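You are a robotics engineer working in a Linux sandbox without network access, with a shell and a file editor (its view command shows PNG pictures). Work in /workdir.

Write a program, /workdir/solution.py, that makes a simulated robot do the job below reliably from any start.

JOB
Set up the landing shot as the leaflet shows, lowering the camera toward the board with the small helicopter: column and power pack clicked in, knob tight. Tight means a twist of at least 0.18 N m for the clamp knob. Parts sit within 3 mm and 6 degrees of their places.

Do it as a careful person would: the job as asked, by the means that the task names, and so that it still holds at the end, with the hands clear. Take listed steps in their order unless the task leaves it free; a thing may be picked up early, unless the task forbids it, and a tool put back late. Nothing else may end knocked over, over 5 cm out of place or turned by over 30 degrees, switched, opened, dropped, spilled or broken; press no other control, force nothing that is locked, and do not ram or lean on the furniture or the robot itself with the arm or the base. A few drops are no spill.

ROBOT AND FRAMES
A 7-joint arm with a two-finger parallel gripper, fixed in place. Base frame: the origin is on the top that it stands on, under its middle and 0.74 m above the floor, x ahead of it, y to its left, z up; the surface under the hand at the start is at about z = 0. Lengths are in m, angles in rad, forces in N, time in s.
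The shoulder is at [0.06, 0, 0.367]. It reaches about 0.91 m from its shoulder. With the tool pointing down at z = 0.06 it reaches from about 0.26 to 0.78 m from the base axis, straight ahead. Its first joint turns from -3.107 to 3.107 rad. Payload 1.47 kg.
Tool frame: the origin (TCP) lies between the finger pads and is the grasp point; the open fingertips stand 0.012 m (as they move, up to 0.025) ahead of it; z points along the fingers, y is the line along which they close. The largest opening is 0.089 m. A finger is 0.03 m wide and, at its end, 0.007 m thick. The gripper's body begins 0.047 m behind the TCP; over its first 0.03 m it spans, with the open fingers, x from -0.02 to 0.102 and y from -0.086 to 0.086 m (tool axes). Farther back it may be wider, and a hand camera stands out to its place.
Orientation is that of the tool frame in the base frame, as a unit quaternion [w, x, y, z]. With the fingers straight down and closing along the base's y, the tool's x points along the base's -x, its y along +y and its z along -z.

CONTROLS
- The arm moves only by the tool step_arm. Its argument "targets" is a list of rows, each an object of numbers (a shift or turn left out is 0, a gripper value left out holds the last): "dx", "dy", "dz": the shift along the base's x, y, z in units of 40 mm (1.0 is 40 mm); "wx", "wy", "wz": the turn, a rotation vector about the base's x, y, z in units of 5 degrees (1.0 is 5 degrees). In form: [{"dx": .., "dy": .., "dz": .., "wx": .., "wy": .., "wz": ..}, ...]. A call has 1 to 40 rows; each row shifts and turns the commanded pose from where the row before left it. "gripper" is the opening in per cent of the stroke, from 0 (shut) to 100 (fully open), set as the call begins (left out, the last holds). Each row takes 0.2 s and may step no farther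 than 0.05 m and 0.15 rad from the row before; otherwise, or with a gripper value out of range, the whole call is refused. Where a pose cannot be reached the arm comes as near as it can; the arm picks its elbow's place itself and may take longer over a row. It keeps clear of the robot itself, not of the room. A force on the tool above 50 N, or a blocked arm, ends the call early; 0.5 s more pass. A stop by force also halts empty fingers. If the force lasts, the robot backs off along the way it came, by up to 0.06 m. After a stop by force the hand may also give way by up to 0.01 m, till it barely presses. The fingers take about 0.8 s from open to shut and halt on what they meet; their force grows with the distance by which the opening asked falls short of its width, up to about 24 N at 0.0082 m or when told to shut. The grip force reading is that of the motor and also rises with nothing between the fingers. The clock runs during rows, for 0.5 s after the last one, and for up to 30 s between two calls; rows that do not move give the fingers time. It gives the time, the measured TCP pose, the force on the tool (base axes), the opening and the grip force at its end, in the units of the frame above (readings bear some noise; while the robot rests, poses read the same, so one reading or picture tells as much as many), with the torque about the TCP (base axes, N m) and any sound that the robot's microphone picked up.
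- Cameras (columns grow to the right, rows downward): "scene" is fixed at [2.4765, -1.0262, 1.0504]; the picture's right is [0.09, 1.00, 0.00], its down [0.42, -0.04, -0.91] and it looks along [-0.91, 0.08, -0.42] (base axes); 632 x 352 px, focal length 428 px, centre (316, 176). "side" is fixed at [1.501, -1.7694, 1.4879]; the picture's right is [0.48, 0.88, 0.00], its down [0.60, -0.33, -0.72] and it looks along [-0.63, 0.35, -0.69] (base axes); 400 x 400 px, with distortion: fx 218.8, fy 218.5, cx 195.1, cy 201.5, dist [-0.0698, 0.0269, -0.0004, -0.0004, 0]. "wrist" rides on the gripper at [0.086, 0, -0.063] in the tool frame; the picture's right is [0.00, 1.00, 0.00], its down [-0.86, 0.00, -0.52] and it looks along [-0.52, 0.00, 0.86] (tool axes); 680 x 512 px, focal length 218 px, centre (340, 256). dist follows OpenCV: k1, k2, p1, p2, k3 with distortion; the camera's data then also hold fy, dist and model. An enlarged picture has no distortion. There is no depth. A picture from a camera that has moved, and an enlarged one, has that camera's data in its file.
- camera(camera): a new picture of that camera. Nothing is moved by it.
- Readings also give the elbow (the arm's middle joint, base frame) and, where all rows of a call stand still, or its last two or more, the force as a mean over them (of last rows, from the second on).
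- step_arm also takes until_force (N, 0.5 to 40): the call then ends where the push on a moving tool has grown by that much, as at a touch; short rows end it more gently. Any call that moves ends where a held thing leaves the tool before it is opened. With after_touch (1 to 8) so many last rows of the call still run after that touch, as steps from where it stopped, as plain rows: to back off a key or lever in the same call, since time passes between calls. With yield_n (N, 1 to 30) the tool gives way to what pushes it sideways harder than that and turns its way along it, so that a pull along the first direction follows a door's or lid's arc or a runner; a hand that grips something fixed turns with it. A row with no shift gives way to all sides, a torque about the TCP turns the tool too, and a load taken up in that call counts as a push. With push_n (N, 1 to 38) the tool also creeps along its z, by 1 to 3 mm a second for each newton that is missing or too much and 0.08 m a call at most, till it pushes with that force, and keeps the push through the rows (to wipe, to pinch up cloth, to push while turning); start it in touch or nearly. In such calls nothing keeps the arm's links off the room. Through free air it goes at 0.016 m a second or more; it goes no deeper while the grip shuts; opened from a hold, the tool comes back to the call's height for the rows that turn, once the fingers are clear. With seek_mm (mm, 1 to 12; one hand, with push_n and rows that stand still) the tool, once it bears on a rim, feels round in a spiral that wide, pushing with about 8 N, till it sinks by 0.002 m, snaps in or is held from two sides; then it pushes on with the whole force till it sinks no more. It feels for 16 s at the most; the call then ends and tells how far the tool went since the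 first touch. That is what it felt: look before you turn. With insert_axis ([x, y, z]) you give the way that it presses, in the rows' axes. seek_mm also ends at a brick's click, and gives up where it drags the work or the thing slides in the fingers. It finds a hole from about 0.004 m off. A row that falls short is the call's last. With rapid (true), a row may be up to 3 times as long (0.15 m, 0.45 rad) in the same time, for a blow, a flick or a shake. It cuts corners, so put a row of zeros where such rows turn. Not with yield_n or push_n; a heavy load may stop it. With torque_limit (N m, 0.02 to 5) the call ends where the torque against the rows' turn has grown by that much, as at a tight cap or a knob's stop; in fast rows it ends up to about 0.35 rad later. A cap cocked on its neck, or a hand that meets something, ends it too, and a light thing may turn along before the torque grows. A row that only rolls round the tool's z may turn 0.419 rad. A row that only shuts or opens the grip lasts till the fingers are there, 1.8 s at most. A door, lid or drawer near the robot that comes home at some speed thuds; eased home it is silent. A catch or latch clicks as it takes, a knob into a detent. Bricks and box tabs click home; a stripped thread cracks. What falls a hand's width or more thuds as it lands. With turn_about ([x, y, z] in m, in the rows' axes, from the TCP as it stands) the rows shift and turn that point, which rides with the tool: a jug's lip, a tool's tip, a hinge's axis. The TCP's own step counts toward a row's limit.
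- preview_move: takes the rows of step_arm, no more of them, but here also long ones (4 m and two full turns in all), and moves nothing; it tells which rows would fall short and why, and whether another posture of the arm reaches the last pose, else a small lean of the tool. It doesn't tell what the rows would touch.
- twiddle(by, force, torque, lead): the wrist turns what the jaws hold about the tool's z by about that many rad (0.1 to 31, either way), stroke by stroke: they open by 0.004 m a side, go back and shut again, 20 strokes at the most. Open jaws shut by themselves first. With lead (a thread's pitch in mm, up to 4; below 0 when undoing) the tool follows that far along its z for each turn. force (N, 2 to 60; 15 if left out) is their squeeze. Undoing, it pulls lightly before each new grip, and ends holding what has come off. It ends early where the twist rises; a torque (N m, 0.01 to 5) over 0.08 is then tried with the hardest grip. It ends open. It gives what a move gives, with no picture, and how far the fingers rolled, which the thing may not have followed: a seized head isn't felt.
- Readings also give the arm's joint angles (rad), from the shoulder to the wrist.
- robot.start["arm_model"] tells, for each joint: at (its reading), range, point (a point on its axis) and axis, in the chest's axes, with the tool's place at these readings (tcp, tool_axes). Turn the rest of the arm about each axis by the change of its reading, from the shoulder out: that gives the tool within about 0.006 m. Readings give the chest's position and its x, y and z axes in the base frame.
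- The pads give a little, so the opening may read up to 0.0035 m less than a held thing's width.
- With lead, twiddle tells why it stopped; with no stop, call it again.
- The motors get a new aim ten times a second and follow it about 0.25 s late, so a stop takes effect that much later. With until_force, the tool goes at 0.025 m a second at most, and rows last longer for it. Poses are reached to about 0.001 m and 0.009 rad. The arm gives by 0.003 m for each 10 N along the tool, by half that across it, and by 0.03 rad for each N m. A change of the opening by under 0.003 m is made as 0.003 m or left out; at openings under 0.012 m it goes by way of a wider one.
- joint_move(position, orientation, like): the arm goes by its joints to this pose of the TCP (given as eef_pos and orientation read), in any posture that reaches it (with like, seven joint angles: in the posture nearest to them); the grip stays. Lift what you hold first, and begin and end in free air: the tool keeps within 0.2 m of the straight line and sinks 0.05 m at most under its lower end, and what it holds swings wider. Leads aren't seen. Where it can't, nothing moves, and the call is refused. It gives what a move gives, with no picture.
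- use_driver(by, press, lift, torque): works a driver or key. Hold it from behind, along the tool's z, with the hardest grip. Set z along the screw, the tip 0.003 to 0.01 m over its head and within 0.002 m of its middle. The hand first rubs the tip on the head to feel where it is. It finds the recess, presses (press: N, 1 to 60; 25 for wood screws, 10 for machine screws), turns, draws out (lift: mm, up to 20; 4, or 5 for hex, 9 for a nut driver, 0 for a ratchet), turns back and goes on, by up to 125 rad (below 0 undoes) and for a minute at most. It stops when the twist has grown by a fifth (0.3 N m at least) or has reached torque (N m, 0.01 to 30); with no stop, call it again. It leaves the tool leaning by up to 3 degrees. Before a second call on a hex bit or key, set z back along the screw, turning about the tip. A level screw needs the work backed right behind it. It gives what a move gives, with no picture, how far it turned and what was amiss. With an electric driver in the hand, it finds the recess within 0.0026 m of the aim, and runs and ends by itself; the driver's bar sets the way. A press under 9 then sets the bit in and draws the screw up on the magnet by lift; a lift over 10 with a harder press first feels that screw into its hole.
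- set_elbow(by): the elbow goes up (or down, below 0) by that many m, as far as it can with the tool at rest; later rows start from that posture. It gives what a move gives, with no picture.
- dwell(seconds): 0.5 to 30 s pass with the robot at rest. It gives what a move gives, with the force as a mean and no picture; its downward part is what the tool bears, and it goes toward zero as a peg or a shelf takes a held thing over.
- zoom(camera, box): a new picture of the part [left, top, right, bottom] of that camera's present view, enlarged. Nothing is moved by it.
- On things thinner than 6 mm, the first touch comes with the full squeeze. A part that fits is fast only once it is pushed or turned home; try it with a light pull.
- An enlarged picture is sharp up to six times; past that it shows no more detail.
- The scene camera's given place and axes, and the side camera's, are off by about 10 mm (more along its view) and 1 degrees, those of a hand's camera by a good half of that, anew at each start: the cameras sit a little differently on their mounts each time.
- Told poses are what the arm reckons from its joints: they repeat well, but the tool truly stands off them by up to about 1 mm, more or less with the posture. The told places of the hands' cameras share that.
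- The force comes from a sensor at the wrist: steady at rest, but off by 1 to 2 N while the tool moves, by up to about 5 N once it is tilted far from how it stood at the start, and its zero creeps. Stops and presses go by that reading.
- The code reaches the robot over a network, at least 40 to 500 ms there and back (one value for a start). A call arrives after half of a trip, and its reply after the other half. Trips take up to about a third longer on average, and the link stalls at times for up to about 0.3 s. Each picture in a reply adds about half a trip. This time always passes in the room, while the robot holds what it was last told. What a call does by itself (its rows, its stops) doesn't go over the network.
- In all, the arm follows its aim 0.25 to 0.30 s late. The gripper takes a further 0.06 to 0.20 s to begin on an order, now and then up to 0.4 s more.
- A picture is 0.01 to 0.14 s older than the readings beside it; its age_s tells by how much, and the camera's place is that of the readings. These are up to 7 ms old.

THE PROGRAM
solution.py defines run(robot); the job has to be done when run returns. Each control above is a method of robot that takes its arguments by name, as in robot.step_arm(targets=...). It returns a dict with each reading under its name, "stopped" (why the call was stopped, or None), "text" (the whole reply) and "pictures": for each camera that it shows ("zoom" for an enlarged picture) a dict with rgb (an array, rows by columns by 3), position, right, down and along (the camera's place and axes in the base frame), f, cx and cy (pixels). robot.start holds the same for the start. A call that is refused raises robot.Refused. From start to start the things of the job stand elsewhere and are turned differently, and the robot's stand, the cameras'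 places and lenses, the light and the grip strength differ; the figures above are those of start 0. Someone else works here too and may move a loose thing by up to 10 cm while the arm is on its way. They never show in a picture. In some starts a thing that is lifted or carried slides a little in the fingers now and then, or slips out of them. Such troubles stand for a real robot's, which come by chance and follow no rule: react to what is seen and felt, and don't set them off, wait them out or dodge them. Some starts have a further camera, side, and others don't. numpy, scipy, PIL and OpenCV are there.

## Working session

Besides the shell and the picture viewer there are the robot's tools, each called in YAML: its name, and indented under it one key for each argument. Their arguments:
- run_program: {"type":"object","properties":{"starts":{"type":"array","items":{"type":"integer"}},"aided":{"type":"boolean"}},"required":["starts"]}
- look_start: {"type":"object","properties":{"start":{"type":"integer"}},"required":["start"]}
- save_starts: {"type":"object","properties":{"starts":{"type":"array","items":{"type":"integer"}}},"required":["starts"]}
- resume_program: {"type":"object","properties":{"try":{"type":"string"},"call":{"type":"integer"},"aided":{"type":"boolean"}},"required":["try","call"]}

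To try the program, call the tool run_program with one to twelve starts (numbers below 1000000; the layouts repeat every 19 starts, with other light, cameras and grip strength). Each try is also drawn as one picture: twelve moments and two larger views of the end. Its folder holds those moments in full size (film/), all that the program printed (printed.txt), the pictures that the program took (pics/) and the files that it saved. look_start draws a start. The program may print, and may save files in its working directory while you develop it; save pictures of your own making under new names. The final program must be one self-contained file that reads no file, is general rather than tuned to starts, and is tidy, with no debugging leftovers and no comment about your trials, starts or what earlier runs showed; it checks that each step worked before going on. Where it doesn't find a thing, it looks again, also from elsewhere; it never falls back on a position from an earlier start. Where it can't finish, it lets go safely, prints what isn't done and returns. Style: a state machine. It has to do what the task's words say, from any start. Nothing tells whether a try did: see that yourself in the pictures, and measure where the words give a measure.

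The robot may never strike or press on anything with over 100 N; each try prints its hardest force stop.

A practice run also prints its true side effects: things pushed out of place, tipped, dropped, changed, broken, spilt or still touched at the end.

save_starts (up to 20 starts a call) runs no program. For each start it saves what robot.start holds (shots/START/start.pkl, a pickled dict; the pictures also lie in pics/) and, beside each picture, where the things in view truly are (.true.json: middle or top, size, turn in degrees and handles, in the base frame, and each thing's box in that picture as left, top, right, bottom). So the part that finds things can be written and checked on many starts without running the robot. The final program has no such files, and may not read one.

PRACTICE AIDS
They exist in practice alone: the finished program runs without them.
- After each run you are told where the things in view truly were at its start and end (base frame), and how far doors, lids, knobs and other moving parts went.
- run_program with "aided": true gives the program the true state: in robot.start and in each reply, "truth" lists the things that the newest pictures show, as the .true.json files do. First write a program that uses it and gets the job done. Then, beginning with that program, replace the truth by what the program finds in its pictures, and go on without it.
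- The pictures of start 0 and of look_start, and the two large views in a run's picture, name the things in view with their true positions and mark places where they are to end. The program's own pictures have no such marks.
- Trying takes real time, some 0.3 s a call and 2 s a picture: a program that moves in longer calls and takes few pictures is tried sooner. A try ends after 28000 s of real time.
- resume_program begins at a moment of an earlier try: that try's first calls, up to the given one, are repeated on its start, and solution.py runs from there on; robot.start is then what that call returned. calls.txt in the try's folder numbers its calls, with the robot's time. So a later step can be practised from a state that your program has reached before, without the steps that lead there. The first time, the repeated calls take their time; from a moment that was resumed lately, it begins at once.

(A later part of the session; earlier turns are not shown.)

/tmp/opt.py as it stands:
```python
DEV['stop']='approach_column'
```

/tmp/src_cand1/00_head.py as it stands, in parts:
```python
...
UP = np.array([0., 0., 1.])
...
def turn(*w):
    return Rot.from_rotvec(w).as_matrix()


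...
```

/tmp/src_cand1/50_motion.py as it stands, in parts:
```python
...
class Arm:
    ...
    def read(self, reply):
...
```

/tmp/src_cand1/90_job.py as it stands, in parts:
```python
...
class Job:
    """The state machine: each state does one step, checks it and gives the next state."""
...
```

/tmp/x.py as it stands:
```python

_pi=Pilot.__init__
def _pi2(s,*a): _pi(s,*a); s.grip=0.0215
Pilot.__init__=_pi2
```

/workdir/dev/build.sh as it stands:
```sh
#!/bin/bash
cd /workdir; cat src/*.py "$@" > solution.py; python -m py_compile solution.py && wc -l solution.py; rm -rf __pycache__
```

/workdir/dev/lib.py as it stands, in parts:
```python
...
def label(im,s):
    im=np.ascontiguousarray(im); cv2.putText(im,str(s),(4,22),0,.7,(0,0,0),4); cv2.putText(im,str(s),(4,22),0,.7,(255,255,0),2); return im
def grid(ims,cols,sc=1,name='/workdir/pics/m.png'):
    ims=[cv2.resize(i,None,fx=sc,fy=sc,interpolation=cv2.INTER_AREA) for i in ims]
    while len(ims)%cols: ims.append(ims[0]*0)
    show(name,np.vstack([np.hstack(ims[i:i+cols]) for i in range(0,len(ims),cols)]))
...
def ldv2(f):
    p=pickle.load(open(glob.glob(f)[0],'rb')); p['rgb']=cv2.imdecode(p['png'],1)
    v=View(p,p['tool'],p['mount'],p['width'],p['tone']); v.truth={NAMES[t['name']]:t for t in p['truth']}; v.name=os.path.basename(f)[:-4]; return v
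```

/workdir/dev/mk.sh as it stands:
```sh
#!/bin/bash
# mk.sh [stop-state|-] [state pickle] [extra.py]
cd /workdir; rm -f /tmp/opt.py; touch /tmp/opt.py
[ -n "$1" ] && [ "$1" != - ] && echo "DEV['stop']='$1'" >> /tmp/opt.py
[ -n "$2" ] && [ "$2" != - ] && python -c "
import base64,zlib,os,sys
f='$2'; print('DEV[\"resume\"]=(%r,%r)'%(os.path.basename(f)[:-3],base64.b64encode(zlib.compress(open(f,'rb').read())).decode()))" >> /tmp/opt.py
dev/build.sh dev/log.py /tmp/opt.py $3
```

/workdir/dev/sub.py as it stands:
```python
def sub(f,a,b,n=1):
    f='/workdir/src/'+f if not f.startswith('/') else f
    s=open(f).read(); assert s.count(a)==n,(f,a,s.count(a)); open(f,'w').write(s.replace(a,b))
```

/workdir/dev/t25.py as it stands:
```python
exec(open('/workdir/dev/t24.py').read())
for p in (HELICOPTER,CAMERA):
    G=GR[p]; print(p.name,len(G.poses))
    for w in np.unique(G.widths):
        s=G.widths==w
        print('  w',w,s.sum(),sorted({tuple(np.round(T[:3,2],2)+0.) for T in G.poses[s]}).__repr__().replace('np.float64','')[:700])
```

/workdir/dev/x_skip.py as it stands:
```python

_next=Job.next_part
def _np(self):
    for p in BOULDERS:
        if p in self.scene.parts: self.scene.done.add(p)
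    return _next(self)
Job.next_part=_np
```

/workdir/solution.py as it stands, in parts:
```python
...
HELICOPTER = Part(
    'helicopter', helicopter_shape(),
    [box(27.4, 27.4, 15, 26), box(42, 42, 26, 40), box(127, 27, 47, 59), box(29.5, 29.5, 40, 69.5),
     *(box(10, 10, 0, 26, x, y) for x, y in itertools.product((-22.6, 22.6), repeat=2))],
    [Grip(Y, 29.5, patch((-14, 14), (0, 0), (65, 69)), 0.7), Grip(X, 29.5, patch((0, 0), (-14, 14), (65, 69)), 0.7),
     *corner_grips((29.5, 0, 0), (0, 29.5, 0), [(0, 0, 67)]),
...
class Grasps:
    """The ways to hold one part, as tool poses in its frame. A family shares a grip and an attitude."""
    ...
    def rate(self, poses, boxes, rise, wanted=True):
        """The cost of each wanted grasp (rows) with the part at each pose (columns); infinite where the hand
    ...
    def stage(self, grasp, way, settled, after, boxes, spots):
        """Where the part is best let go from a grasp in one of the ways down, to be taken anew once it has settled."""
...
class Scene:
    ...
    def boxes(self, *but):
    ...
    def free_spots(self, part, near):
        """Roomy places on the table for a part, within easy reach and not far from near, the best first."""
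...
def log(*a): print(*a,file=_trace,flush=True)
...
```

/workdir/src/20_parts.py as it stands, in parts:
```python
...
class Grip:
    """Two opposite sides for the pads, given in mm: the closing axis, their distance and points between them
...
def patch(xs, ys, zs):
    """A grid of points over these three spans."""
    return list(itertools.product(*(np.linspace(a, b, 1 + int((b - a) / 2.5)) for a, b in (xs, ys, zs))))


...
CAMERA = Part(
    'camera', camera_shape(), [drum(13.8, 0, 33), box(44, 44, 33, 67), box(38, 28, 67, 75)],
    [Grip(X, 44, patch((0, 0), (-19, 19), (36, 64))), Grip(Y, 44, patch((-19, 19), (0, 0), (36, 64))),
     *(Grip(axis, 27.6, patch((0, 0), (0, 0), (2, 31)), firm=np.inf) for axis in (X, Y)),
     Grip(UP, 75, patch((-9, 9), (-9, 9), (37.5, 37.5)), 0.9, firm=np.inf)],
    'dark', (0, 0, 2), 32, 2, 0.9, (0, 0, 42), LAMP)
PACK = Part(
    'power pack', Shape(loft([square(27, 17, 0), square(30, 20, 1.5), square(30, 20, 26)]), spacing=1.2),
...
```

```bash
cd /workdir && cat > dev/x_script.py <<'E'

SCRIPT={HELICOPTER:[(.0295,1),(.0545,1),(.0545,1),(.0274,2)]}
_plan=Grasps.plan
def plan(self,scene,to_table=False):
    part=self.part; steps=SCRIPT.get(part)
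    while steps:
        w,k=steps.pop(0); here,boxes=scene.parts[part],scene.boxes(part)
        pick=self.rate(here@part.twins,boxes,0.06); _,settles,_,down=self.ways_down; settled=np.searchsorted(settles,settles)
        tot=(pick.min(1)+self.cost+np.where(np.abs(self.widths-w)<1e-4,0,np.inf))[:,None]+np.where(settles==k,down,np.inf)
        spots=scene.free_spots(part,here[:3,3])
        for _ in range(10):
            g,way=np.unravel_index(tot.argmin(),tot.shape)
            if np.isinf(tot[g,way]): break
            st=self.stage(g,way,settled[way],self.cost,boxes,spots)
            if st is not None: log('  SCRIPT',w,k,'way',way); return g,part.twins[pick[g].argmin()],st
            tot[g,way]=np.inf
        log('  SCRIPT skip',w,k,np.isfinite(pick.min(1)[np.abs(self.widths-w)<1e-4]).sum())
    return _plan(self,scene,to_table)
Grasps.plan=plan
MOST_TRIES=30
E
dev/mk.sh approach_column runs/053_start205/s073_choose_.pk dev/x_script.py; cat dev/x_skip.py >> solution.py
```

```text
2202 solution.py
```

resume_program:
  try: "053_start205"
  call: 189
  aided: true

```text
start 205: the program ran to its end; ended at 629 s after 133 calls; force stops 0; side effects: none; picture: runs/054_start205/film.png
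truly, at the start (base frame, m): black boulder middle [0.315, 0.054, 0.015], turned 56.0 degrees; small helicopter middle [0.248, 0.178, 0.035], turned 132.0 degrees; camera bracket middle [0.742, 0.355, 0.009], turned 67.0 degrees; ring lamp middle [0.65, 0.074, 0.017], turned 88.0 degrees; descent camera middle [0.616, 0.191, 0.038], turned -113.0 degrees; column middle [0.231, 0.389, 0.015], turned -134.0 degrees; clamp knob middle [0.449, 0.135, 0.009], turned 109.0 degrees; power pack middle [0.778, 0.251, 0.01], turned -119.0 degrees
truly, at the end (base frame, m): black boulder middle [0.333, 0.249, 0.033], turned 0.0 degrees; white boulder middle [0.508, 0.305, 0.033], turned 1.0 degrees; small helicopter middle [0.421, 0.264, 0.053], turned 0.0 degrees; camera bracket middle [0.742, 0.355, 0.009], turned 67.0 degrees; ring lamp middle [0.65, 0.074, 0.017], turned 88.0 degrees; descent camera middle [0.616, 0.191, 0.038], turned -113.0 degrees; column middle [0.231, 0.389, 0.015], turned -134.0 degrees; clamp knob middle [0.449, 0.135, 0.009], turned 109.0 degrees; power pack middle [0.778, 0.251, 0.01], turned -119.0 degrees; camera rig leaflet middle [0.407, 0.568, 0.133], turned 0.0 degrees
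halted
end t 628.5 calls 205 cpu 65 troubles 0
```

```bash
cd /workdir && grep -v "swing\|  seat" runs/054_start205/trace.txt | cut -c1-175 | head -150
```

```text
== choose_ t 0 call 73 cpu 9
  SCRIPT 0.0295 1 way 23
== approach_helicopter t 0 call 73 cpu 9
   #74 step_arm 1 [0 0 0] {'gripper': 57.995} -> [271.7 258.9 209. ] F [ 0.5 -1.   1.7] T [230.   0. -70.] w 51.7 
  locate v002_approach_helicopter helicopter 1.0 err [-1.4  0.3  0.7] tilt 28/29
== pick_helicopter t 360.6 call 77 cpu 10
   #78 step_arm 1 [-1.6  0.7 -5.4]  -> [217.2 234.5 136.6] F [0.1 0.7 0.2] T [-120.   50.  -50.] w 51.7 
  locate v003_pick_helicopter helicopter 1.02 err [-1.4 -0.   0.7] tilt 28/29
   #81 step_arm 1 [ 0.2  0.  -0.1]  -> [217.7 234.2 136.7] F [ 0.   0.4 -0.1] T [-100.   10.  -40.] w 51.7 
   #82 step_arm 11 [ 17.1 -20.3 -48.2] {'until_force': 5} -> [235.8 214.   87.8] F [-0.1  0.3  0.1] T [-70.  10. -30.] w 51.7 
   #83 step_arm 1 [0 0 0] {'gripper': 0.0} -> [235.7 214.1  88. ] F [0.1 0.2 0.4] T [-100.   10.  -40.] w 30.0 
   #84 step_arm 7 [ 0.   0.  83.8]  -> [235.  214.5 172.6] F [ 0.1  0.2 -0.5] T [-70.  30. -50.] w 30.0 
== carry_helicopter t 373.0 call 84 cpu 11
  held v004_carry_helicopter sup [0.64] 0.64 2 change [0.5 0.  0.4] [-0.2 -0.   0. ] err [-0.6 -0.4  0.6] 
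   REFUSED it found no way there; nothing moved {'position': [0.3904550890316812, -0.023361972198150782, 0.17381606149825352], 'orientation': [-0.552694402496967, 0.2127677600
== set_down_helicopter t 382.6 call 89 cpu 11
  held v005_set_down_helicopter sup [0.64] 0.65 2 change [ 0.1 -0.1 -0.1] [-0.1 -0.   0. ] err [ 0.6 -0.5 -0.2] 
   #91 step_arm 3 [ -0.1  -0.  -53.1] {'until_force': 10} -> [390.7 -23.1  85.8] F [-0.2 -1.7 -1.2] T [ 130.   50. -210.] w 30.0 
   #92 step_arm 18 [  0.   0. -35.] {'until_force': 3} -> [390.9 -23.4  58.2] F [-0.5 -1.5  0.2] T [ 160.   70. -190.] w 30.0 stopped in row 17: touch
  left 2.4
   #93 step_arm 1 [0 0 0] {'gripper': 60.248} -> [390.8 -23.4  58.1] F [-0.6 -1.6 -0.4] T [ 120.   50. -210.] w 54.0 
   #94 step_arm 7 [ 44.8 -25.8  18.7]  -> [435.3 -49.2  76.8] F [-0.2 -1.5 -0.5] T [ 120.   50. -200.] w 54.0 
   #95 step_arm 5 [ 0.   0.  53.5]  -> [435.1 -49.2 130.5] F [-0.3 -1.4 -1. ] T [ 150.  100. -180.] w 54.0 
== choose_helicopter t 395.9 call 95 cpu 11
  locate v008_choose_helicopter helicopter 0.54 err [0.2 0.6 1.2] tilt 101/101
  SCRIPT 0.0545 1 way 13
== approach_helicopter t 407.1 call 102 cpu 21
   #103 step_arm 1 [0 0 0] {'gripper': 86.149} -> [439.   36.8 132.4] F [ 0.3 -1.4  1.7] T [ 180.  -70. -120.] w 76.8 
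  locate v010_approach_helicopter helicopter 0.95 err [0.  1.4 0.5] tilt 101/101
== pick_helicopter t 420.0 call 106 cpu 21
   #107 step_arm 2 [  0.    0.9 -24.7]  -> [361.3  -6.1  84.8] F [ 0.2 -0.2  0.7] T [  0. -10. -10.] w 76.8 
  locate v011_pick_helicopter helicopter 0.92 err [-0.2  1.2  0.4] tilt 101/101
   #110 step_arm 1 [-0.1  0.1  0.1]  -> [361.2  -6.2  85. ] F [ 0.3 -0.4  0.7] T [ 40.  10. -10.] w 76.8 
   #111 step_arm 11 [ -9.3   5.3 -53.9] {'until_force': 5} -> [352.5   0.2  31.6] F [ 0.3 -0.4  0.7] T [50.  0.  0.] w 76.8 
   #112 step_arm 1 [0 0 0] {'gripper': 0.0} -> [352.3   0.1  31.8] F [ 0.2 -0.4  0.8] T [ 40. -20.   0.] w 55.3 
   #113 step_arm 9 [ 0.   0.  96.9]  -> [352.1   0.3 129.3] F [ 0.2 -0.4 -0.1] T [ 50. -10. -10.] w 54.7 
== carry_helicopter t 433.0 call 113 cpu 22
  held v012_carry_helicopter sup [0.58] 0.58 2 change [-0.1  0.2  0.4] [0.1 0.  0.2] err [0.6 1.7 0.3] 
== set_down_helicopter t 435.1 call 115 cpu 22
  held v013_set_down_helicopter sup [0.6] 0.6 2 change [ 0. -0. -0.] [-0. -0. -0.] err [-0.2  1.1  0.3] 
   #117 step_arm 4 [ -0.    0.  -66.7] {'until_force': 10} -> [359.3   0.4  61.3] F [-0.2 -0.5  0.5] T [ 70. -60. -20.] w 54.7 
   #118 step_arm 18 [  0.   0. -35.] {'until_force': 3} -> [359.6   0.4  32.1] F [ 0.  -0.5  1.2] T [ 50. -30. -20.] w 54.7 stopped in row 17: touch
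  left 1.0
   #119 step_arm 1 [0 0 0] {'gripper': 88.063} -> [359.5   0.4  32. ] F [-0.1 -0.5  1. ] T [ 80. -70. -20.] w 78.1 
   #120 step_arm 7 [10.5 -0.2 54. ]  -> [370.    0.2  86.5] F [ 0.2 -0.9  0.6] T [130.   0. -30.] w 78.1 
   #121 step_arm 2 [ 0.   0.  23.5]  -> [369.8   0.4 109.7] F [ 0.  -0.6  0.5] T [ 80. -20. -20.] w 78.1 
== choose_helicopter t 448.9 call 121 cpu 22
  locate v016_choose_helicopter helicopter 0.58 err [ 0.  -0.4  1.1] tilt 100/101
  SCRIPT 0.0545 1 way 13
== approach_helicopter t 460.5 call 127 cpu 33
  locate v018_approach_helicopter helicopter 0.94 err [-0.8  0.4  0.2] tilt 101/101
== pick_helicopter t 475.5 call 130 cpu 33
   #131 step_arm 2 [ -0.6   1.  -24.5]  -> [368.9  -0.9  85.1] F [ 0.1 -0.3  1. ] T [ 50. -30. -10.] w 78.1 
  locate v019_pick_helicopter helicopter 0.92 err [-0.5  0.3  0.6] tilt 101/101
   #134 step_arm 1 [ 0.5 -0.1  0.3]  -> [369.9  -0.6  85. ] F [ 0.  -0.3  0.6] T [ 60. -30. -10.] w 78.1 
   #135 step_arm 11 [-10.8  -0.  -53.9] {'until_force': 5} -> [358.5  -0.4  31.7] F [ 0.2 -0.4  1.1] T [ 80. -10. -10.] w 78.1 
   #136 step_arm 1 [0 0 0] {'gripper': 0.0} -> [358.7  -0.3  31.7] F [ 0.3 -0.4  1.2] T [ 60.  30. -10.] w 55.3 
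   #137 step_arm 9 [ 0.   0.  96.4]  -> [358.   -0.5 128.1] F [ 0.1 -0.8  0.8] T [120. -30. -40.] w 55.3 
== carry_helicopter t 488.8 call 137 cpu 34
  held v020_carry_helicopter sup [0.59] 0.59 2 change [-0.3  0.8  0.4] [ 0.   0.  -0.1] err [-0.5  0.8  0.3] 
== set_down_helicopter t 490.5 call 139 cpu 34
  held v021_set_down_helicopter sup [0.59] 0.59 2 change [-0.  0. -0.] [ 0. -0.  0.] err [-0.   0.8  0.9] 
   #141 step_arm 4 [  0.   -0.  -66.4] {'until_force': 10} -> [359.2  -0.4  61.2] F [ 0.4 -0.4  0. ] T [ 70.  40. -10.] w 55.3 
   #142 step_arm 18 [  0.    0.  -35.1] {'until_force': 3} -> [359.   -0.2  32.1] F [ 0.4 -0.6  1.8] T [100.  60. -20.] w 55.3 stopped in row 17: touch
  left 1.1
   #143 step_arm 1 [0 0 0] {'gripper': 88.739} -> [359.   -0.2  32. ] F [ 0.4 -0.4  1. ] T [110.  10. -30.] w 78.8 
   #144 step_arm 7 [10.1 -0.  54.1]  -> [369.2  -0.1  86. ] F [ 0.4 -0.4  0.9] T [ 50.  10. -20.] w 78.8 
   #145 step_arm 2 [ 0.   0.  23.1]  -> [368.7  -0.5 109. ] F [ 0.4 -0.9  0.9] T [140.  30. -30.] w 78.8 
== choose_helicopter t 504.0 call 145 cpu 34
  locate v024_choose_helicopter helicopter 0.58 err [-0.3 -0.2  1.3] tilt 100/101
  SCRIPT skip 0.0274 2 0
== approach_helicopter t 515.7 call 151 cpu 45
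   #152 step_arm 1 [0 0 0] {'gripper': 57.995} -> [422.9 -42.4 126.6] F [ 0.7 -1.3  1.8] T [ 240.  -60. -150.] w 52.1 
  locate v026_approach_helicopter helicopter 0.93 err [-1.5 -0.4  1.3] tilt 100/101
== pick_helicopter t 530.5 call 155 cpu 45
   #156 step_arm 2 [ -1.5  -0.2 -24.4]  -> [402.9  -1.   85.2] F [ 0.3 -0.8  1.2] T [120. -10. -30.] w 52.1 
  locate v027_pick_helicopter helicopter 0.96 err [-1.2 -0.1  1.1] tilt 100/101
   #159 step_arm 1 [ 0.3  0.2 -0.1]  -> [403.7  -1.3  85.3] F [ 0.1 -0.6  1.2] T [100. -30. -20.] w 52.1 
   #160 step_arm 12 [-10.   -0.  -54.1] {'until_force': 5} -> [394.1  -1.   31. ] F [ 0.4 -0.7  1.1] T [110.  10. -20.] w 52.1 
   #161 step_arm 1 [0 0 0] {'gripper': 0.0} -> [394.2  -1.1  31.2] F [ 0.4 -0.8  1. ] T [100.  50. -10.] w 30.0 
   #162 step_arm 8 [ 0.   0.  85.8]  -> [393.5  -1.5 116.8] F [ 0.4 -0.7  0.4] T [100.   0. -30.] w 30.0 
== carry_helicopter t 542.9 call 162 cpu 46
  held v028_carry_helicopter sup [0.6] 0.6 2 change [0.  0.2 0.6] [-0.   0.2 -0.1] err [-0.9 -0.4  1.2] 
== set_down_helicopter t 550.4 call 166 cpu 46
  held v029_set_down_helicopter sup [0.69] 0.69 2 change [-0.1  0.1 -0.2] [0.1 0.1 0. ] err [ 1.  -1.5  0.1] 
   #168 step_arm 3 [ -0.    0.1 -56. ] {'until_force': 10} -> [351.3  -3.1 117.1] F [-0.9 -0.7 -4. ] T [ 410.  190. -100.] w 30.0 
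   #169 step_arm 18 [  0.    0.  -34.9] {'until_force': 3} -> [351.3  -2.4  86.9] F [-1.  -0.7 -2.7] T [ 430.  170. -110.] w 30.0 stopped in row 18: touch
  left -0.7
   #170 step_arm 1 [0 0 0] {'gripper': 60.248} -> [351.3  -2.4  86.8] F [-0.9 -0.8 -3.1] T [ 390.  200. -100.] w 54.0 
   #171 step_arm 7 [ 26.4 -45.5  16.1]  -> [378.2 -48.5 103.3] F [-1.  -1.  -3.4] T [ 410.  180. -140.] w 54.0 
   #172 step_arm 3 [ 0.   0.  32.6]  -> [378.4 -48.9 136. ] F [-1.  -0.9 -3.3] T [ 400.  180. -140.] w 54.0 
== choose_helicopter t 564.5 call 172 cpu 46
  locate v032_choose_helicopter helicopter 0.74 err [ 0.8 -0.5  0.2] 0.0
== approach_helicopter t 579.2 call 181 cpu 56
   #182 step_arm 1 [0 0 0] {'gripper': 57.995} -> [439.5  36.6 136. ] F [ 0.7 -1.3  1.6] T [ 150.  -30. -100.] w 50.7 
  locate v034_approach_helicopter helicopter 1.07 err [ 0.  -0.6  0.2] -179.9
== pick_helicopter t 594.5 call 185 cpu 57
   #186 step_arm 1 [-0.8  0.  -0. ]  -> [358.5  18.8 132.7] F [ 0.4 -0.7  1.8] T [160.  10. -40.] w 50.7 
  locate v035_pick_helicopter helicopter 1.09 err [-0.  -0.5  0.2] -180.0
   #189 step_arm 1 [0.  0.1 0.2]  -> [358.4  18.8 132.6] F [ 0.5 -1.   1.8] T [200.  10. -50.] w 50.7 
   #190 step_arm 11 [-12.5  -6.9 -53. ] {'until_force': 5} -> [346.5  12.2  80. ] F [ 0.8 -0.8  1.5] T [160.  60. -60.] w 50.7 
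   #191 step_arm 1 [0 0 0] {'gripper': 0.0} -> [346.6  12.4  80.3] F [ 0.8 -0.8  1.6] T [160.  70. -60.] w 29.6 
   #192 step_arm 8 [ 0.   0.  86.9]  -> [346.1  12.3 167.5] F [ 0.2 -1.   0.7] T [180. -20. -60.] w 30.0 
== carry_helicopter t 606.3 call 192 cpu 57
  held v036_carry_helicopter sup [0.67] 0.67 2 change [ 0.  -0.1  0.2] [-0.3  0.2 -0.1] err [-0.4 -0.5  0.7] 179.9
== align_helicopter t 609.6 call 194 cpu 58
  held v037_align_helicopter sup [0.65] 0.66 2 change [-1.3  0.6 -2.7] [ 0.5  1.7 -0.1] err [-0.6  1.2  1.1] -179.9
   #196 step_arm 7 [ -1.8   1.6 -51.1] {'until_force': 10} -> [421.2 265.3 115.3] F [ 0.4 -0.8  0.3] T [120.  30. -30.] w 30.0 
  held v038_align_helicopter sup [0.66] 0.66 2 change [ 0. -0. -0.] [-0.  -0.1 -0. ] err [-0.3 -0.6  0.7] -179.9
   #198 step_arm 1 [ 1.1 -1.4 -0.3] {'until_force': 10} -> [422.8 264.3 115. ] F [ 0.4 -0.6  0.5] T [ 90.  10. -20.] w 30.0 
== seat_helicopter t 615.7 call 198 cpu 58
   #199 step_arm 10 [  0.   0. -20.] {'until_force': 3} -> [422.9 264.6 101.2] F [ 0.  -0.9  1.5] T [ 60.  40. -30.] w 30.0 stopped in row 9: touch
  left 1.0
== release_helicopter t 618.4 call 199 cpu 58
   #200 step_arm 1 [0 0 0] {'gripper': 60.248} -> [422.9 264.6 101.1] F [ 0.1 -0.6  1. ] T [100.   0. -20.] w 54.0 
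   #201 step_arm 7 [12.3  0.2 53.6]  -> [435.1 264.1 155.1] F [ 0.5 -0.8  0.8] T [120.  40. -30.] w 54.0 
== check_helicopter t 622.1 call 201 cpu 58
  placed helicopter 0.67 off [ 0.5 -0.6  0.4] [-0.1  0.2 -0.1] err [-0.5 -0.   0.1] -0.0 tilt 0
== choose_helicopter t 628.5 call 205 cpu 58
== approach_column t 628.5 call 205 cpu 65
```

```bash
cd /workdir && sed -e 's/^SCRIPT=.*/SCRIPT={CAMERA:[(.044,2),(.075,2),(.075,3),(.075,2),(.044,0)]}/' -e 's/    return _plan(self,scene,to_table)/    raise Halt/' dev/x_script.py > /tmp/x.py && cat >> /tmp/x.py <<'E'
Job.next_part=lambda s:CAMERA
Job.is_hemmed_in=lambda s,p:False
E
dev/mk.sh - runs/053_start205/s073_choose_.pk /tmp/x.py
```

```text
2203 solution.py
```

resume_program:
  try: "053_start205"
  call: 189
  aided: true

```text
start 205: the program ran to its end; ended at 462 s after 49 calls; force stops 0; side effects: none; picture: runs/055_start205/film.png
truly, at the start (base frame, m): black boulder middle [0.315, 0.054, 0.015], turned 56.0 degrees; small helicopter middle [0.248, 0.178, 0.035], turned 132.0 degrees; camera bracket middle [0.742, 0.355, 0.009], turned 67.0 degrees; ring lamp middle [0.65, 0.074, 0.017], turned 88.0 degrees; descent camera middle [0.616, 0.191, 0.038], turned -113.0 degrees; column middle [0.231, 0.389, 0.015], turned -134.0 degrees; clamp knob middle [0.449, 0.135, 0.009], turned 109.0 degrees; power pack middle [0.778, 0.251, 0.01], turned -119.0 degrees
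truly, at the end (base frame, m): black boulder middle [0.333, 0.249, 0.033], turned 0.0 degrees; white boulder middle [0.508, 0.305, 0.033], turned 1.0 degrees; small helicopter middle [0.252, 0.195, 0.043], turned 131.0 degrees; camera bracket middle [0.742, 0.355, 0.009], turned 67.0 degrees; ring lamp middle [0.65, 0.074, 0.017], turned 88.0 degrees; descent camera middle [0.475, -0.026, 0.038], turned -60.0 degrees; column middle [0.231, 0.389, 0.015], turned -134.0 degrees; clamp knob middle [0.449, 0.135, 0.009], turned 109.0 degrees; power pack middle [0.778, 0.251, 0.01], turned -119.0 degrees
halted
end t 461.5 calls 122 cpu 44 troubles 0
```

```bash
cd /workdir && grep -v "swing\|  seat\|step_arm.*\]  ->" runs/055_start205/trace.txt | cut -c1-175 | head -150
```

```text
== choose_ t 0 call 73 cpu 10
  SCRIPT 0.044 2 way 8
== approach_camera t 0 call 73 cpu 13
   #74 step_arm 1 [0 0 0] {'gripper': 74.324} -> [271.6 258.9 208.9] F [ 0.5 -1.   1.7] T [200.  30. -70.] w 66.3 
  locate v002_approach_camera camera 0.84 err [-0.6 -0.9  0.5] -179.9
== pick_camera t 365.2 call 78 cpu 13
  locate v003_pick_camera camera 0.86 err [-1.2 -0.9  0.1] 0.2
   #83 step_arm 12 [ 10.6  25.4 -47.7] {'until_force': 5} -> [611.8 183.1  61.5] F [-0.9  0.4 -2.2] T [  40. -210.  -30.] w 66.3 
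   #84 step_arm 1 [0 0 0] {'gripper': 0.0} -> [611.8 182.8  61.7] F [-0.8  0.3 -2.2] T [  40. -210.  -20.] w 44.1 
== carry_camera t 377.5 call 85 cpu 14
  held v004_carry_camera sup [0.75] 0.8 2 change [0.7 1.8 1.2] [ 2.7 -1.1  0.1] err [-1.4 -0.7  0.8] -179.8
== set_down_camera t 380.6 call 87 cpu 14
  held v005_set_down_camera sup [0.29] 0.78 21 change [ 0.6 -0.3 -5.5] [-0.5 -0.9 -0.1] err [ 0.7 -0.6  0.8] 179.9
   #89 step_arm 3 [  0.3  -0.2 -51.6] {'until_force': 10} -> [481.3 -28.3  95.8] F [ 0.1 -0.9 -0.6] T [100. -50. -40.] w 44.1 
   #90 step_arm 18 [  0.   0. -35.] {'until_force': 3} -> [481.8 -28.3  66.9] F [-0.2 -1.2  1. ] T [140. -50. -60.] w 44.1 stopped in row 18: touch
  left 1.3
   #91 step_arm 1 [0 0 0] {'gripper': 76.126} -> [481.8 -28.3  66.9] F [-0.1 -1.1  0.7] T [140. -80. -70.] w 67.3 
== choose_camera t 392.7 call 92 cpu 15
  locate v008_choose_camera camera 0.59 err [0.2 0.7 0.5] 179.7
  SCRIPT skip 0.075 2 0
  SCRIPT skip 0.075 3 0
  SCRIPT skip 0.075 2 0
  SCRIPT 0.044 0 way 0
== approach_camera t 404.3 call 98 cpu 31
  locate v010_approach_camera camera 0.83 err [-0.4  0.2  0.6] -0.3
== pick_camera t 424.2 call 102 cpu 31
  locate v011_pick_camera camera 0.84 err [-0.6  0.4  0.5] 179.6
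   #107 step_arm 11 [  0.1   0.1 -54.9] {'until_force': 5} -> [474.7 -24.6  60.3] F [ 0.  -0.1  0.5] T [-10.   0.   0.] w 67.3 
   #108 step_arm 1 [0 0 0] {'gripper': 0.0} -> [474.8 -24.3  60.2] F [ 0.  -0.2  0.5] T [ 50. -30.   0.] w 44.1 
== carry_camera t 436.7 call 109 cpu 32
  held v012_carry_camera sup [0.64] 0.64 2 change [-0.4  0.7  0.4] [ 0.8  1.5 -0. ] err [0.1 0.4 1.5] -179.4
== set_down_camera t 439.1 call 111 cpu 32
  held v013_set_down_camera sup [0.64] 0.64 2 change [ 0.3 -0.4  0. ] [-0.7 -0.4 -0. ] err [0.3 0.3 1.4] -179.9
   #113 step_arm 3 [  0.2  -0.3 -57. ] {'until_force': 10} -> [474.  -24.7  88.5] F [-0.3  0.2 -0.9] T [-40.   0.   0.] w 44.1 
   #114 step_arm 18 [  0.    0.  -34.9] {'until_force': 3} -> [475.6 -24.7  60.4] F [ 0.2 -0.7  0.2] T [ 80. -10.   0.] w 44.1 stopped in row 17: touch
  left 1.6
   #115 step_arm 1 [0 0 0] {'gripper': 76.126} -> [475.2 -24.6  60.4] F [ 0.4 -0.2  0.2] T [ 20.  20. -10.] w 67.3 
== choose_camera t 450.9 call 116 cpu 32
  locate v016_choose_camera camera 0.64 err [-0.2  0.1  0.3] -179.8
```

```bash
cd /workdir && sed -e 's/^SCRIPT=.*/SCRIPT={CAMERA:[(.075,3),(.075,2),(.075,3)]}/' -e 's/    return _plan(self,scene,to_table)/    raise Halt/' -e 's/w,k=steps.pop(0);/w,k=(.044,2+len(self.used)%2) if scene.parts[part][2,2]>.9 else steps.pop(0); self.used.append(0);/' -e 's/np.where(settles==k,down,np.inf)/np.where(settles==k,down,np.inf)+3*(np.arange(len(settles))!=settled)/' dev/x_script.py > /tmp/x.py && cat >> /tmp/x.py <<'E'
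Job.next_part=lambda s:CAMERA
Job.is_hemmed_in=lambda s,p:False
MOST_TRIES=7
E
dev/mk.sh - runs/053_start205/s073_choose_.pk /tmp/x.py
```

```text
2204 solution.py
```

resume_program:
  try: "053_start205"
  call: 189
  aided: true

```text
start 205: the program ran to its end; ended at 674 s after 144 calls; force stops 0; side effects: ls camera on the floor; picture: runs/056_start205/film.png
truly, at the start (base frame, m): black boulder middle [0.315, 0.054, 0.015], turned 56.0 degrees; small helicopter middle [0.248, 0.178, 0.035], turned 132.0 degrees; camera bracket middle [0.742, 0.355, 0.009], turned 67.0 degrees; ring lamp middle [0.65, 0.074, 0.017], turned 88.0 degrees; descent camera middle [0.616, 0.191, 0.038], turned -113.0 degrees; column middle [0.231, 0.389, 0.015], turned -134.0 degrees; clamp knob middle [0.449, 0.135, 0.009], turned 109.0 degrees; power pack middle [0.778, 0.251, 0.01], turned -119.0 degrees
truly, at the end (base frame, m): black boulder middle [0.333, 0.249, 0.033], turned 0.0 degrees; white boulder middle [0.508, 0.305, 0.033], turned 1.0 degrees; small helicopter middle [0.252, 0.195, 0.043], turned 131.0 degrees; camera bracket middle [0.742, 0.355, 0.009], turned 67.0 degrees; ring lamp middle [0.65, 0.074, 0.017], turned 88.0 degrees; descent camera middle [1.566, -0.486, -0.718], turned 165.0 degrees; column middle [0.231, 0.389, 0.015], turned -134.0 degrees; clamp knob middle [0.449, 0.135, 0.009], turned 109.0 degrees; power pack middle [0.778, 0.251, 0.01], turned -119.0 degrees
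carry: the camera does not show in the hand
set_down: the camera has slipped
The camera does not show.
Not done: helicopter, column, bracket, knob, lamp, camera, power pack
end t 673.0 calls 216 cpu 122 troubles 2
```

```bash
cd /workdir && grep -v "swing\|  seat\|step_arm.*\]  ->\|== app\|== pick\|== set" runs/056_start205/trace.txt | cut -c1-175 | head -150
```

```text
== choose_ t 0 call 73 cpu 10
  SCRIPT 0.044 2 way 8
   #74 step_arm 1 [0 0 0] {'gripper': 74.324} -> [271.6 258.9 208.9] F [ 0.5 -1.   1.7] T [240.  30. -70.] w 66.3 
  locate v002_approach_camera camera 0.87 err [-0.7 -0.3 -0. ] 0.1
  locate v003_pick_camera camera 0.83 err [-1.1 -0.6  0.2] -179.8
   #83 step_arm 11 [ 10.5  25.2 -47.7] {'until_force': 5} -> [612.1 183.5  62.1] F [-0.9  0.5 -2.3] T [  20. -210.  -30.] w 66.3 
   #84 step_arm 1 [0 0 0] {'gripper': 0.0} -> [612.  183.2  62.3] F [-0.9  0.5 -2.2] T [  30. -220.  -40.] w 44.1 
== carry_camera t 378.1 call 85 cpu 14
  held v004_carry_camera sup [0.78] 0.79 2 change [0.4 1.  0.7] [ 2.  -0.8  0. ] err [-1.1 -0.8  1.4] -179.8
  held v005_set_down_camera sup [0.81] 0.82 2 change [-0.2  0.1 -0. ] [ 0.  0. -0.] err [ 0.6 -0.6  1.5] -180.0
   #89 step_arm 3 [  0.2  -0.1 -57. ] {'until_force': 10} -> [481.5 -27.8  90.9] F [ 0.2 -1.  -0.5] T [110. -40. -40.] w 44.1 
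   #90 step_arm 18 [  0.    0.  -34.9] {'until_force': 3} -> [481.5 -28.3  63.3] F [-0.3 -1.3  1. ] T [140. -20. -60.] w 44.1 stopped in row 17: touch
  left 2.0
   #91 step_arm 1 [0 0 0] {'gripper': 76.126} -> [481.5 -28.3  63.3] F [ 0.  -1.3  0.5] T [160. -40. -70.] w 67.3 
== choose_camera t 392.8 call 92 cpu 14
  locate v008_choose_camera camera 0.58 err [0.4 0.3 0.4] 179.9
  SCRIPT 0.044 3 way 25
  locate v010_approach_camera camera 1.1 err [-0.3  0.8 -0.2] -0.2
  locate v011_pick_camera camera 1.14 err [ 0.8  1.6 -0.6] 179.9
   #107 step_arm 11 [-23.6 -41.2 -27.6] {'until_force': 5} -> [485.8  -9.4  51.4] F [ 0.7 -1.5  2.7] T [ 440.  -90. -270.] w 67.3 
   #108 step_arm 1 [0 0 0] {'gripper': 0.0} -> [485.2  -8.9  50.7] F [ 0.9 -1.8  2.7] T [ 450.  -50. -320.] w 44.1 
== carry_camera t 433.3 call 109 cpu 28
  held v012_carry_camera sup [0.82] 0.82 2 change [-0.2 -0.2 -0. ] [ 0.2 -0.1  0. ] err [0.2 1.  0.1] 179.9
   REFUSED it found no way there; nothing moved {'position': [0.483708540279187, -0.02490459006511071, 0.1262624615795744], 'orientation': [0.0015779386559150418, 0.9669553695
  held v013_set_down_camera sup [0.65] 0.66 21 change [0.3 0.  1.1] [ 0.   0.8 -0.1] err [ 0.7 -0.3  1.8] 
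   #115 step_arm 3 [ -0.5   0.  -57.4] {'until_force': 10} -> [483.3 -25.1  68.7] F [ 0.8 -0.9  0.4] T [150. -30. -80.] w 44.1 
   #116 step_arm 18 [  0.   0. -35.] {'until_force': 3} -> [483.6 -25.3  40.8] F [ 0.4 -1.2  1.9] T [ 210.  -50. -100.] w 44.1 stopped in row 17: touch
  left 2.0
   #117 step_arm 1 [0 0 0] {'gripper': 76.126} -> [483.6 -25.3  40.8] F [ 0.3 -1.2  1.4] T [ 190.  -70. -100.] w 67.3 
== choose_camera t 454.0 call 119 cpu 29
  locate v016_choose_camera camera 0.55 err [ 0.2 -0.4  1.4] tilt 88/90
  SCRIPT 0.075 3 way 25
   #126 step_arm 1 [0 0 0] {'gripper': 100.0} -> [543.7 -66.5 127.6] F [ 0.4 -1.7  1.8] T [ 240. -120. -160.] w 88.7 
  locate v018_approach_camera camera 0.82 err [-1.2 -0.5  1.7] tilt 89/90
  locate v019_pick_camera camera 0.85 err [-0.   0.7  2.4] tilt 88/90
   #135 step_arm 12 [  1.3   0.4 -55. ] {'until_force': 5} -> [471.  -24.8  29.5] F [0.  0.1 0.1] T [-30. -10.  20.] w 88.7 
   #136 step_arm 1 [0 0 0] {'gripper': 0.0} -> [470.8 -25.   29.8] F [-0.3 -0.1  0.3] T [40.  0. 20.] w 75.2 
== carry_camera t 497.5 call 137 cpu 44
  held v020_carry_camera sup [0.19] 0.28 53 change [0. 0. 0.] [0. 0. 0.] err [-87.6   2.2  78.6] 
  TROUBLE the camera does not show in the hand
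== recover_camera t 497.5 call 138 cpu 45
== survey_camera t 500.2 call 139 cpu 45
  locate v022_survey_camera camera 0.65 err [ 0.1  1.1 -0.6] tilt 89/90
  locate v025_survey_camera camera 0.48 err [-0.3 -0.3  0.2] tilt 89/90
== choose_camera t 519.2 call 149 cpu 63
  SCRIPT 0.075 2 way 17
   #150 step_arm 1 [0 0 0] {'gripper': 100.0} -> [ 655.3 -168.1  219.1] F [-0.8  0.3 -2.3] T [ 120. -130.  -20.] w 88.7 
  locate v027_approach_camera camera 0.81 err [-0.2 -0.8  1.1] tilt 89/90
  locate v028_pick_camera camera 0.87 err [ 0.1 -0.6  1.2] tilt 89/90
   #158 step_arm 12 [ -2.5  27.2 -47.8] {'until_force': 5} -> [665.3 -27.5  27.5] F [-0.6  0.1 -2.1] T [ 100. -100.   20.] w 88.7 
   #159 step_arm 1 [0 0 0] {'gripper': 0.0} -> [665.3 -28.1  27.9] F [-0.7  0.1 -1.6] T [  80. -100.   20.] w 75.2 
== carry_camera t 551.4 call 160 cpu 66
  held v029_carry_camera sup [0.74] 0.76 2 change [ 0.6 -0.   0.3] [ 0.8 -0.2  0.2] err [ 0.1 -0.6  1.4] 
  held v030_set_down_camera sup [] 0 0 change [0. 0. 0.] [0. 0. 0.] err [-135.2  102.4   90.4] 
  TROUBLE the camera has slipped
== recover_camera t 559.6 call 165 cpu 67
== survey_camera t 560.9 call 166 cpu 67
  locate v032_survey_camera camera 0.19 err [-1462.5   537.9   755.5] tilt 0/90
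  locate v033_survey_camera camera 0.04 err [-1028.5   508.2   755.5] tilt 0/90
  locate v036_survey_camera camera 0.17 err [-1463.4   584.4   740. ] tilt 90/90
  locate v037_survey_camera camera 0.29 err [-1784.    763.3   740. ] tilt 90/90
  locate v039_survey_camera camera 0.18 err [-1364.2  1157.9   755.5] tilt 0/90
  locate v042_survey_camera camera 0.12 err [-1490.7   386.5   747.8] tilt 89/90
  locate v043_survey_camera camera 0.04 err [-1018.4  1031.9   755.5] tilt 0/90
  locate v045_survey_camera camera 0.18 err [-1340.8  1049.6   759.3] tilt 107/90
  locate v049_survey_camera camera 0.04 err [-1045.2   405.6   755.5] tilt 0/90
  locate v055_survey_camera camera 0.1 err [-950.3 1092.2  755.5] tilt 0/90
  locate v058_survey_camera camera 0.06 err [-1510.5   701.    755.5] tilt 0/90
  locate v060_survey_camera camera 0.11 err [-1070.6   317.    748.7] tilt 96/90
== give_up_camera t 673.0 call 216 cpu 122
```

```bash
cd /workdir && grep -n "#13[5-9] \|#15[89] \|#16[0-6] " runs/056_start205/trace.txt | cut -c1-330; python - <<'E'
exec(open('dev/lib.py').read())
ims=[label(ldv2('runs/056_start205/%s*.pkl'%n).rgb,n) for n in ('v019','v020','v028','v029','v030','v022')]
grid(ims,3,.6)
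E
```

```text
71:   #135 step_arm 12 [  1.3   0.4 -55. ] {'until_force': 5} -> [471.  -24.8  29.5] F [0.  0.1 0.1] T [-30. -10.  20.] w 88.7 
72:   #136 step_arm 1 [0 0 0] {'gripper': 0.0} -> [470.8 -25.   29.8] F [-0.3 -0.1  0.3] T [40.  0. 20.] w 75.2 
73:   #137 step_arm 8 [ 0.   0.  91.6]  -> [470.2 -24.5 121. ] F [ 0.  -0.1 -1.3] T [  0. -20.   0.] w 75.2 
78:   #139 step_arm 3 [0 0 0]  -> [470.7 -24.6 121.6] F [ 0.3 -0.1 -0.1] T [-10.  50.   0.] w 0.0 stopped in row 1: the held thing left the tool; the commanded pose is now the measured one
97:   #158 step_arm 12 [ -2.5  27.2 -47.8] {'until_force': 5} -> [665.3 -27.5  27.5] F [-0.6  0.1 -2.1] T [ 100. -100.   20.] w 88.7 
98:   #159 step_arm 1 [0 0 0] {'gripper': 0.0} -> [665.3 -28.1  27.9] F [-0.7  0.1 -1.6] T [  80. -100.   20.] w 75.2 
99:   #160 step_arm 8 [ 0.   0.  93.3]  -> [664.6 -28.  120.9] F [-0.4  0.  -2.8] T [ 70. -70.  20.] w 75.2 
102:   #162 swing [664.6 -28.2 156.1] [-0.21, 0.78, -0.01, 1.45, 0.56, 1.15, 0.99] off 0.0
103:   #163 swing [473.3 -30.3 154. ] [-1.02, 0.69, 0.78, 1.95, 0.07, 1.23, -2.37] off 0.01
104:   #164 swing [474.2 -30.4 119.9] [-0.99, 0.76, 0.74, 1.95, 0.03, 1.16, -2.38] off 0.01
109:   #166 step_arm 3 [0 0 0]  -> [473.2 -30.4 119.3] F [-0.5 -0.5 -1.5] T [160.  20.  10.] w 0.0 heard: thud, thud, thud | stopped in row 1: the held thing left the tool; the commanded pose is now the measured one
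```

View /workdir/pics/m.png

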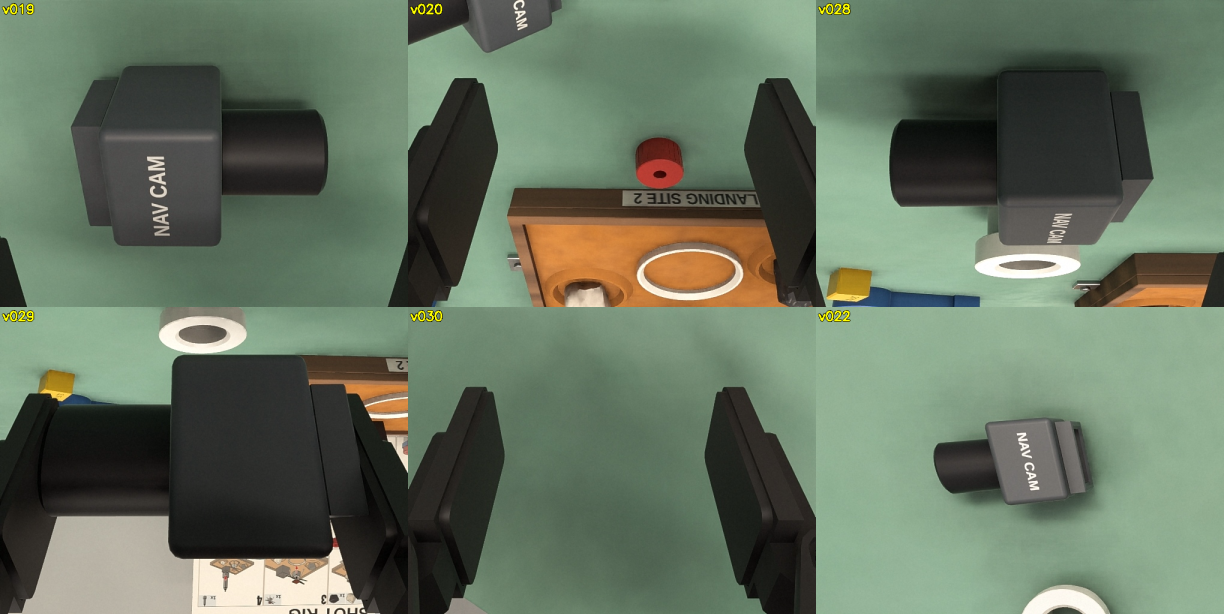

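```bash
cd /workdir && python - <<'E'
exec(open('dev/sub.py').read())
sub('20_parts.py',"""     *(Grip(axis, 27.6, patch((0, 0), (0, 0), (2, 31)), firm=np.inf) for axis in (X, Y)),
     Grip(UP, 75, patch((-9, 9), (-9, 9), (37.5, 37.5)), 0.9, firm=np.inf)],
""","""     *(Grip(axis, 27.6, patch((0, 0), (0, 0), (2, 31)), firm=np.inf) for axis in (X, Y)),
     *(Grip(turn(0, 0, yaw)[:, 0], 27.6, patch((0, 0), (0, 0), (2, 31)), 0.7, 4.5, np.inf, cost=1)
       for yaw in np.radians([30, 60, 120, 150]))],
""")
E
OMP_NUM_THREADS=1 python dev/t25.py | cut -c1-60; rm /tmp/fail_*; (OMP_NUM_THREADS=1 timeout 400 python dev/t24.py 7 1 > /tmp/a.txt 2>&1 &) ; OMP_NUM_THREADS=1 timeout 400 python dev/t24.py 7 0 > /tmp/b.txt 2>&1; sleep 10; cat /tmp/a.txt /tmp/b.txt
```

```text
helicopter 369
  w 0.027399999999999997 4 [((0.0), (0.0), (1.0))]
  w 0.0295 269 [((-0.97), (0.0), (-0.26)), ((-0.87), (0.0), 
  w 0.04171930009000631 54 [((-0.71), (-0.71), (0.0)), ((-0.
  w 0.0545 42 [((0.0), (-1.0), (0.0)), ((0.0), (1.0), (0.0))
camera 2806
  w 0.027600000000000003 1164 [((-1.0), (0.0), (0.0)), ((-0.
  w 0.044 1642 [((-1.0), (0.0), (0.0)), ((-0.97), (0.0), (-0
camera 0 1/19 6(r0.91) [27 s]
camera 1 0/19  [83 s]
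camera 2 1/19 9(r0.44 board) [34 s]
camera 3 0/19  [39 s]
camera 0 0/19  [27 s]
camera 1 0/19  [81 s]
camera 2 1/19 10(r0.92) [41 s]
camera 3 0/19  [36 s]
```

```bash
cd /workdir && sed -e 's/^SCRIPT=.*/SCRIPT={CAMERA:[(.0276,3),(.0276,3),(.0276,2),(.0276,3)]}/' -e 's/    return _plan(self,scene,to_table)/    raise Halt/' -e 's/w,k=steps.pop(0);/w,k=(.044,3) if scene.parts[part][2,2]>.9 else steps.pop(0); self.used.append(0);/' -e 's/np.where(settles==k,down,np.inf)/np.where(settles==k,down,np.inf)+3*(np.arange(len(settles))!=settled)/' -e 's/np.where(np.abs(self.widths-w)<1e-4,0,np.inf)/np.where((np.abs(self.widths-w)<1e-4)\&((w>.04)|(np.abs(self.poses[:,:2,1]).max(1)<.95)),0,np.inf)/' dev/x_script.py > /tmp/x.py && cat >> /tmp/x.py <<'E'
Job.next_part=lambda s:CAMERA
Job.is_hemmed_in=lambda s,p:False
MOST_TRIES=7
E
dev/mk.sh - runs/053_start205/s073_choose_.pk /tmp/x.py
```

```text
2205 solution.py
```

resume_program:
  try: "053_start205"
  call: 189
  aided: true

```text
start 205: the program ran to its end; ended at 730 s after 170 calls; force stops 0; side effects: none; picture: runs/057_start205/film.png
truly, at the start (base frame, m): black boulder middle [0.315, 0.054, 0.015], turned 56.0 degrees; small helicopter middle [0.248, 0.178, 0.035], turned 132.0 degrees; camera bracket middle [0.742, 0.355, 0.009], turned 67.0 degrees; ring lamp middle [0.65, 0.074, 0.017], turned 88.0 degrees; descent camera middle [0.616, 0.191, 0.038], turned -113.0 degrees; column middle [0.231, 0.389, 0.015], turned -134.0 degrees; clamp knob middle [0.449, 0.135, 0.009], turned 109.0 degrees; power pack middle [0.778, 0.251, 0.01], turned -119.0 degrees
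truly, at the end (base frame, m): black boulder middle [0.333, 0.249, 0.033], turned 0.0 degrees; white boulder middle [0.508, 0.305, 0.033], turned 1.0 degrees; small helicopter middle [0.226, 0.236, 0.042], turned 122.0 degrees; camera bracket middle [0.742, 0.355, 0.009], turned 67.0 degrees; ring lamp middle [0.65, 0.074, 0.017], turned 88.0 degrees; descent camera middle [0.279, 0.136, 0.022], turned 6.0 degrees; column middle [0.231, 0.389, 0.015], turned -134.0 degrees; clamp knob middle [0.449, 0.135, 0.009], turned 109.0 degrees; power pack middle [0.778, 0.251, 0.01], turned -119.0 degrees; camera rig leaflet middle [0.407, 0.568, 0.133], turned 0.0 degrees
pick: the arm was stopped: stopped in row 10: the held thing left the tool; the commanded pose is now the measured one
halted
end t 729.5 calls 243 cpu 121 troubles 1
```

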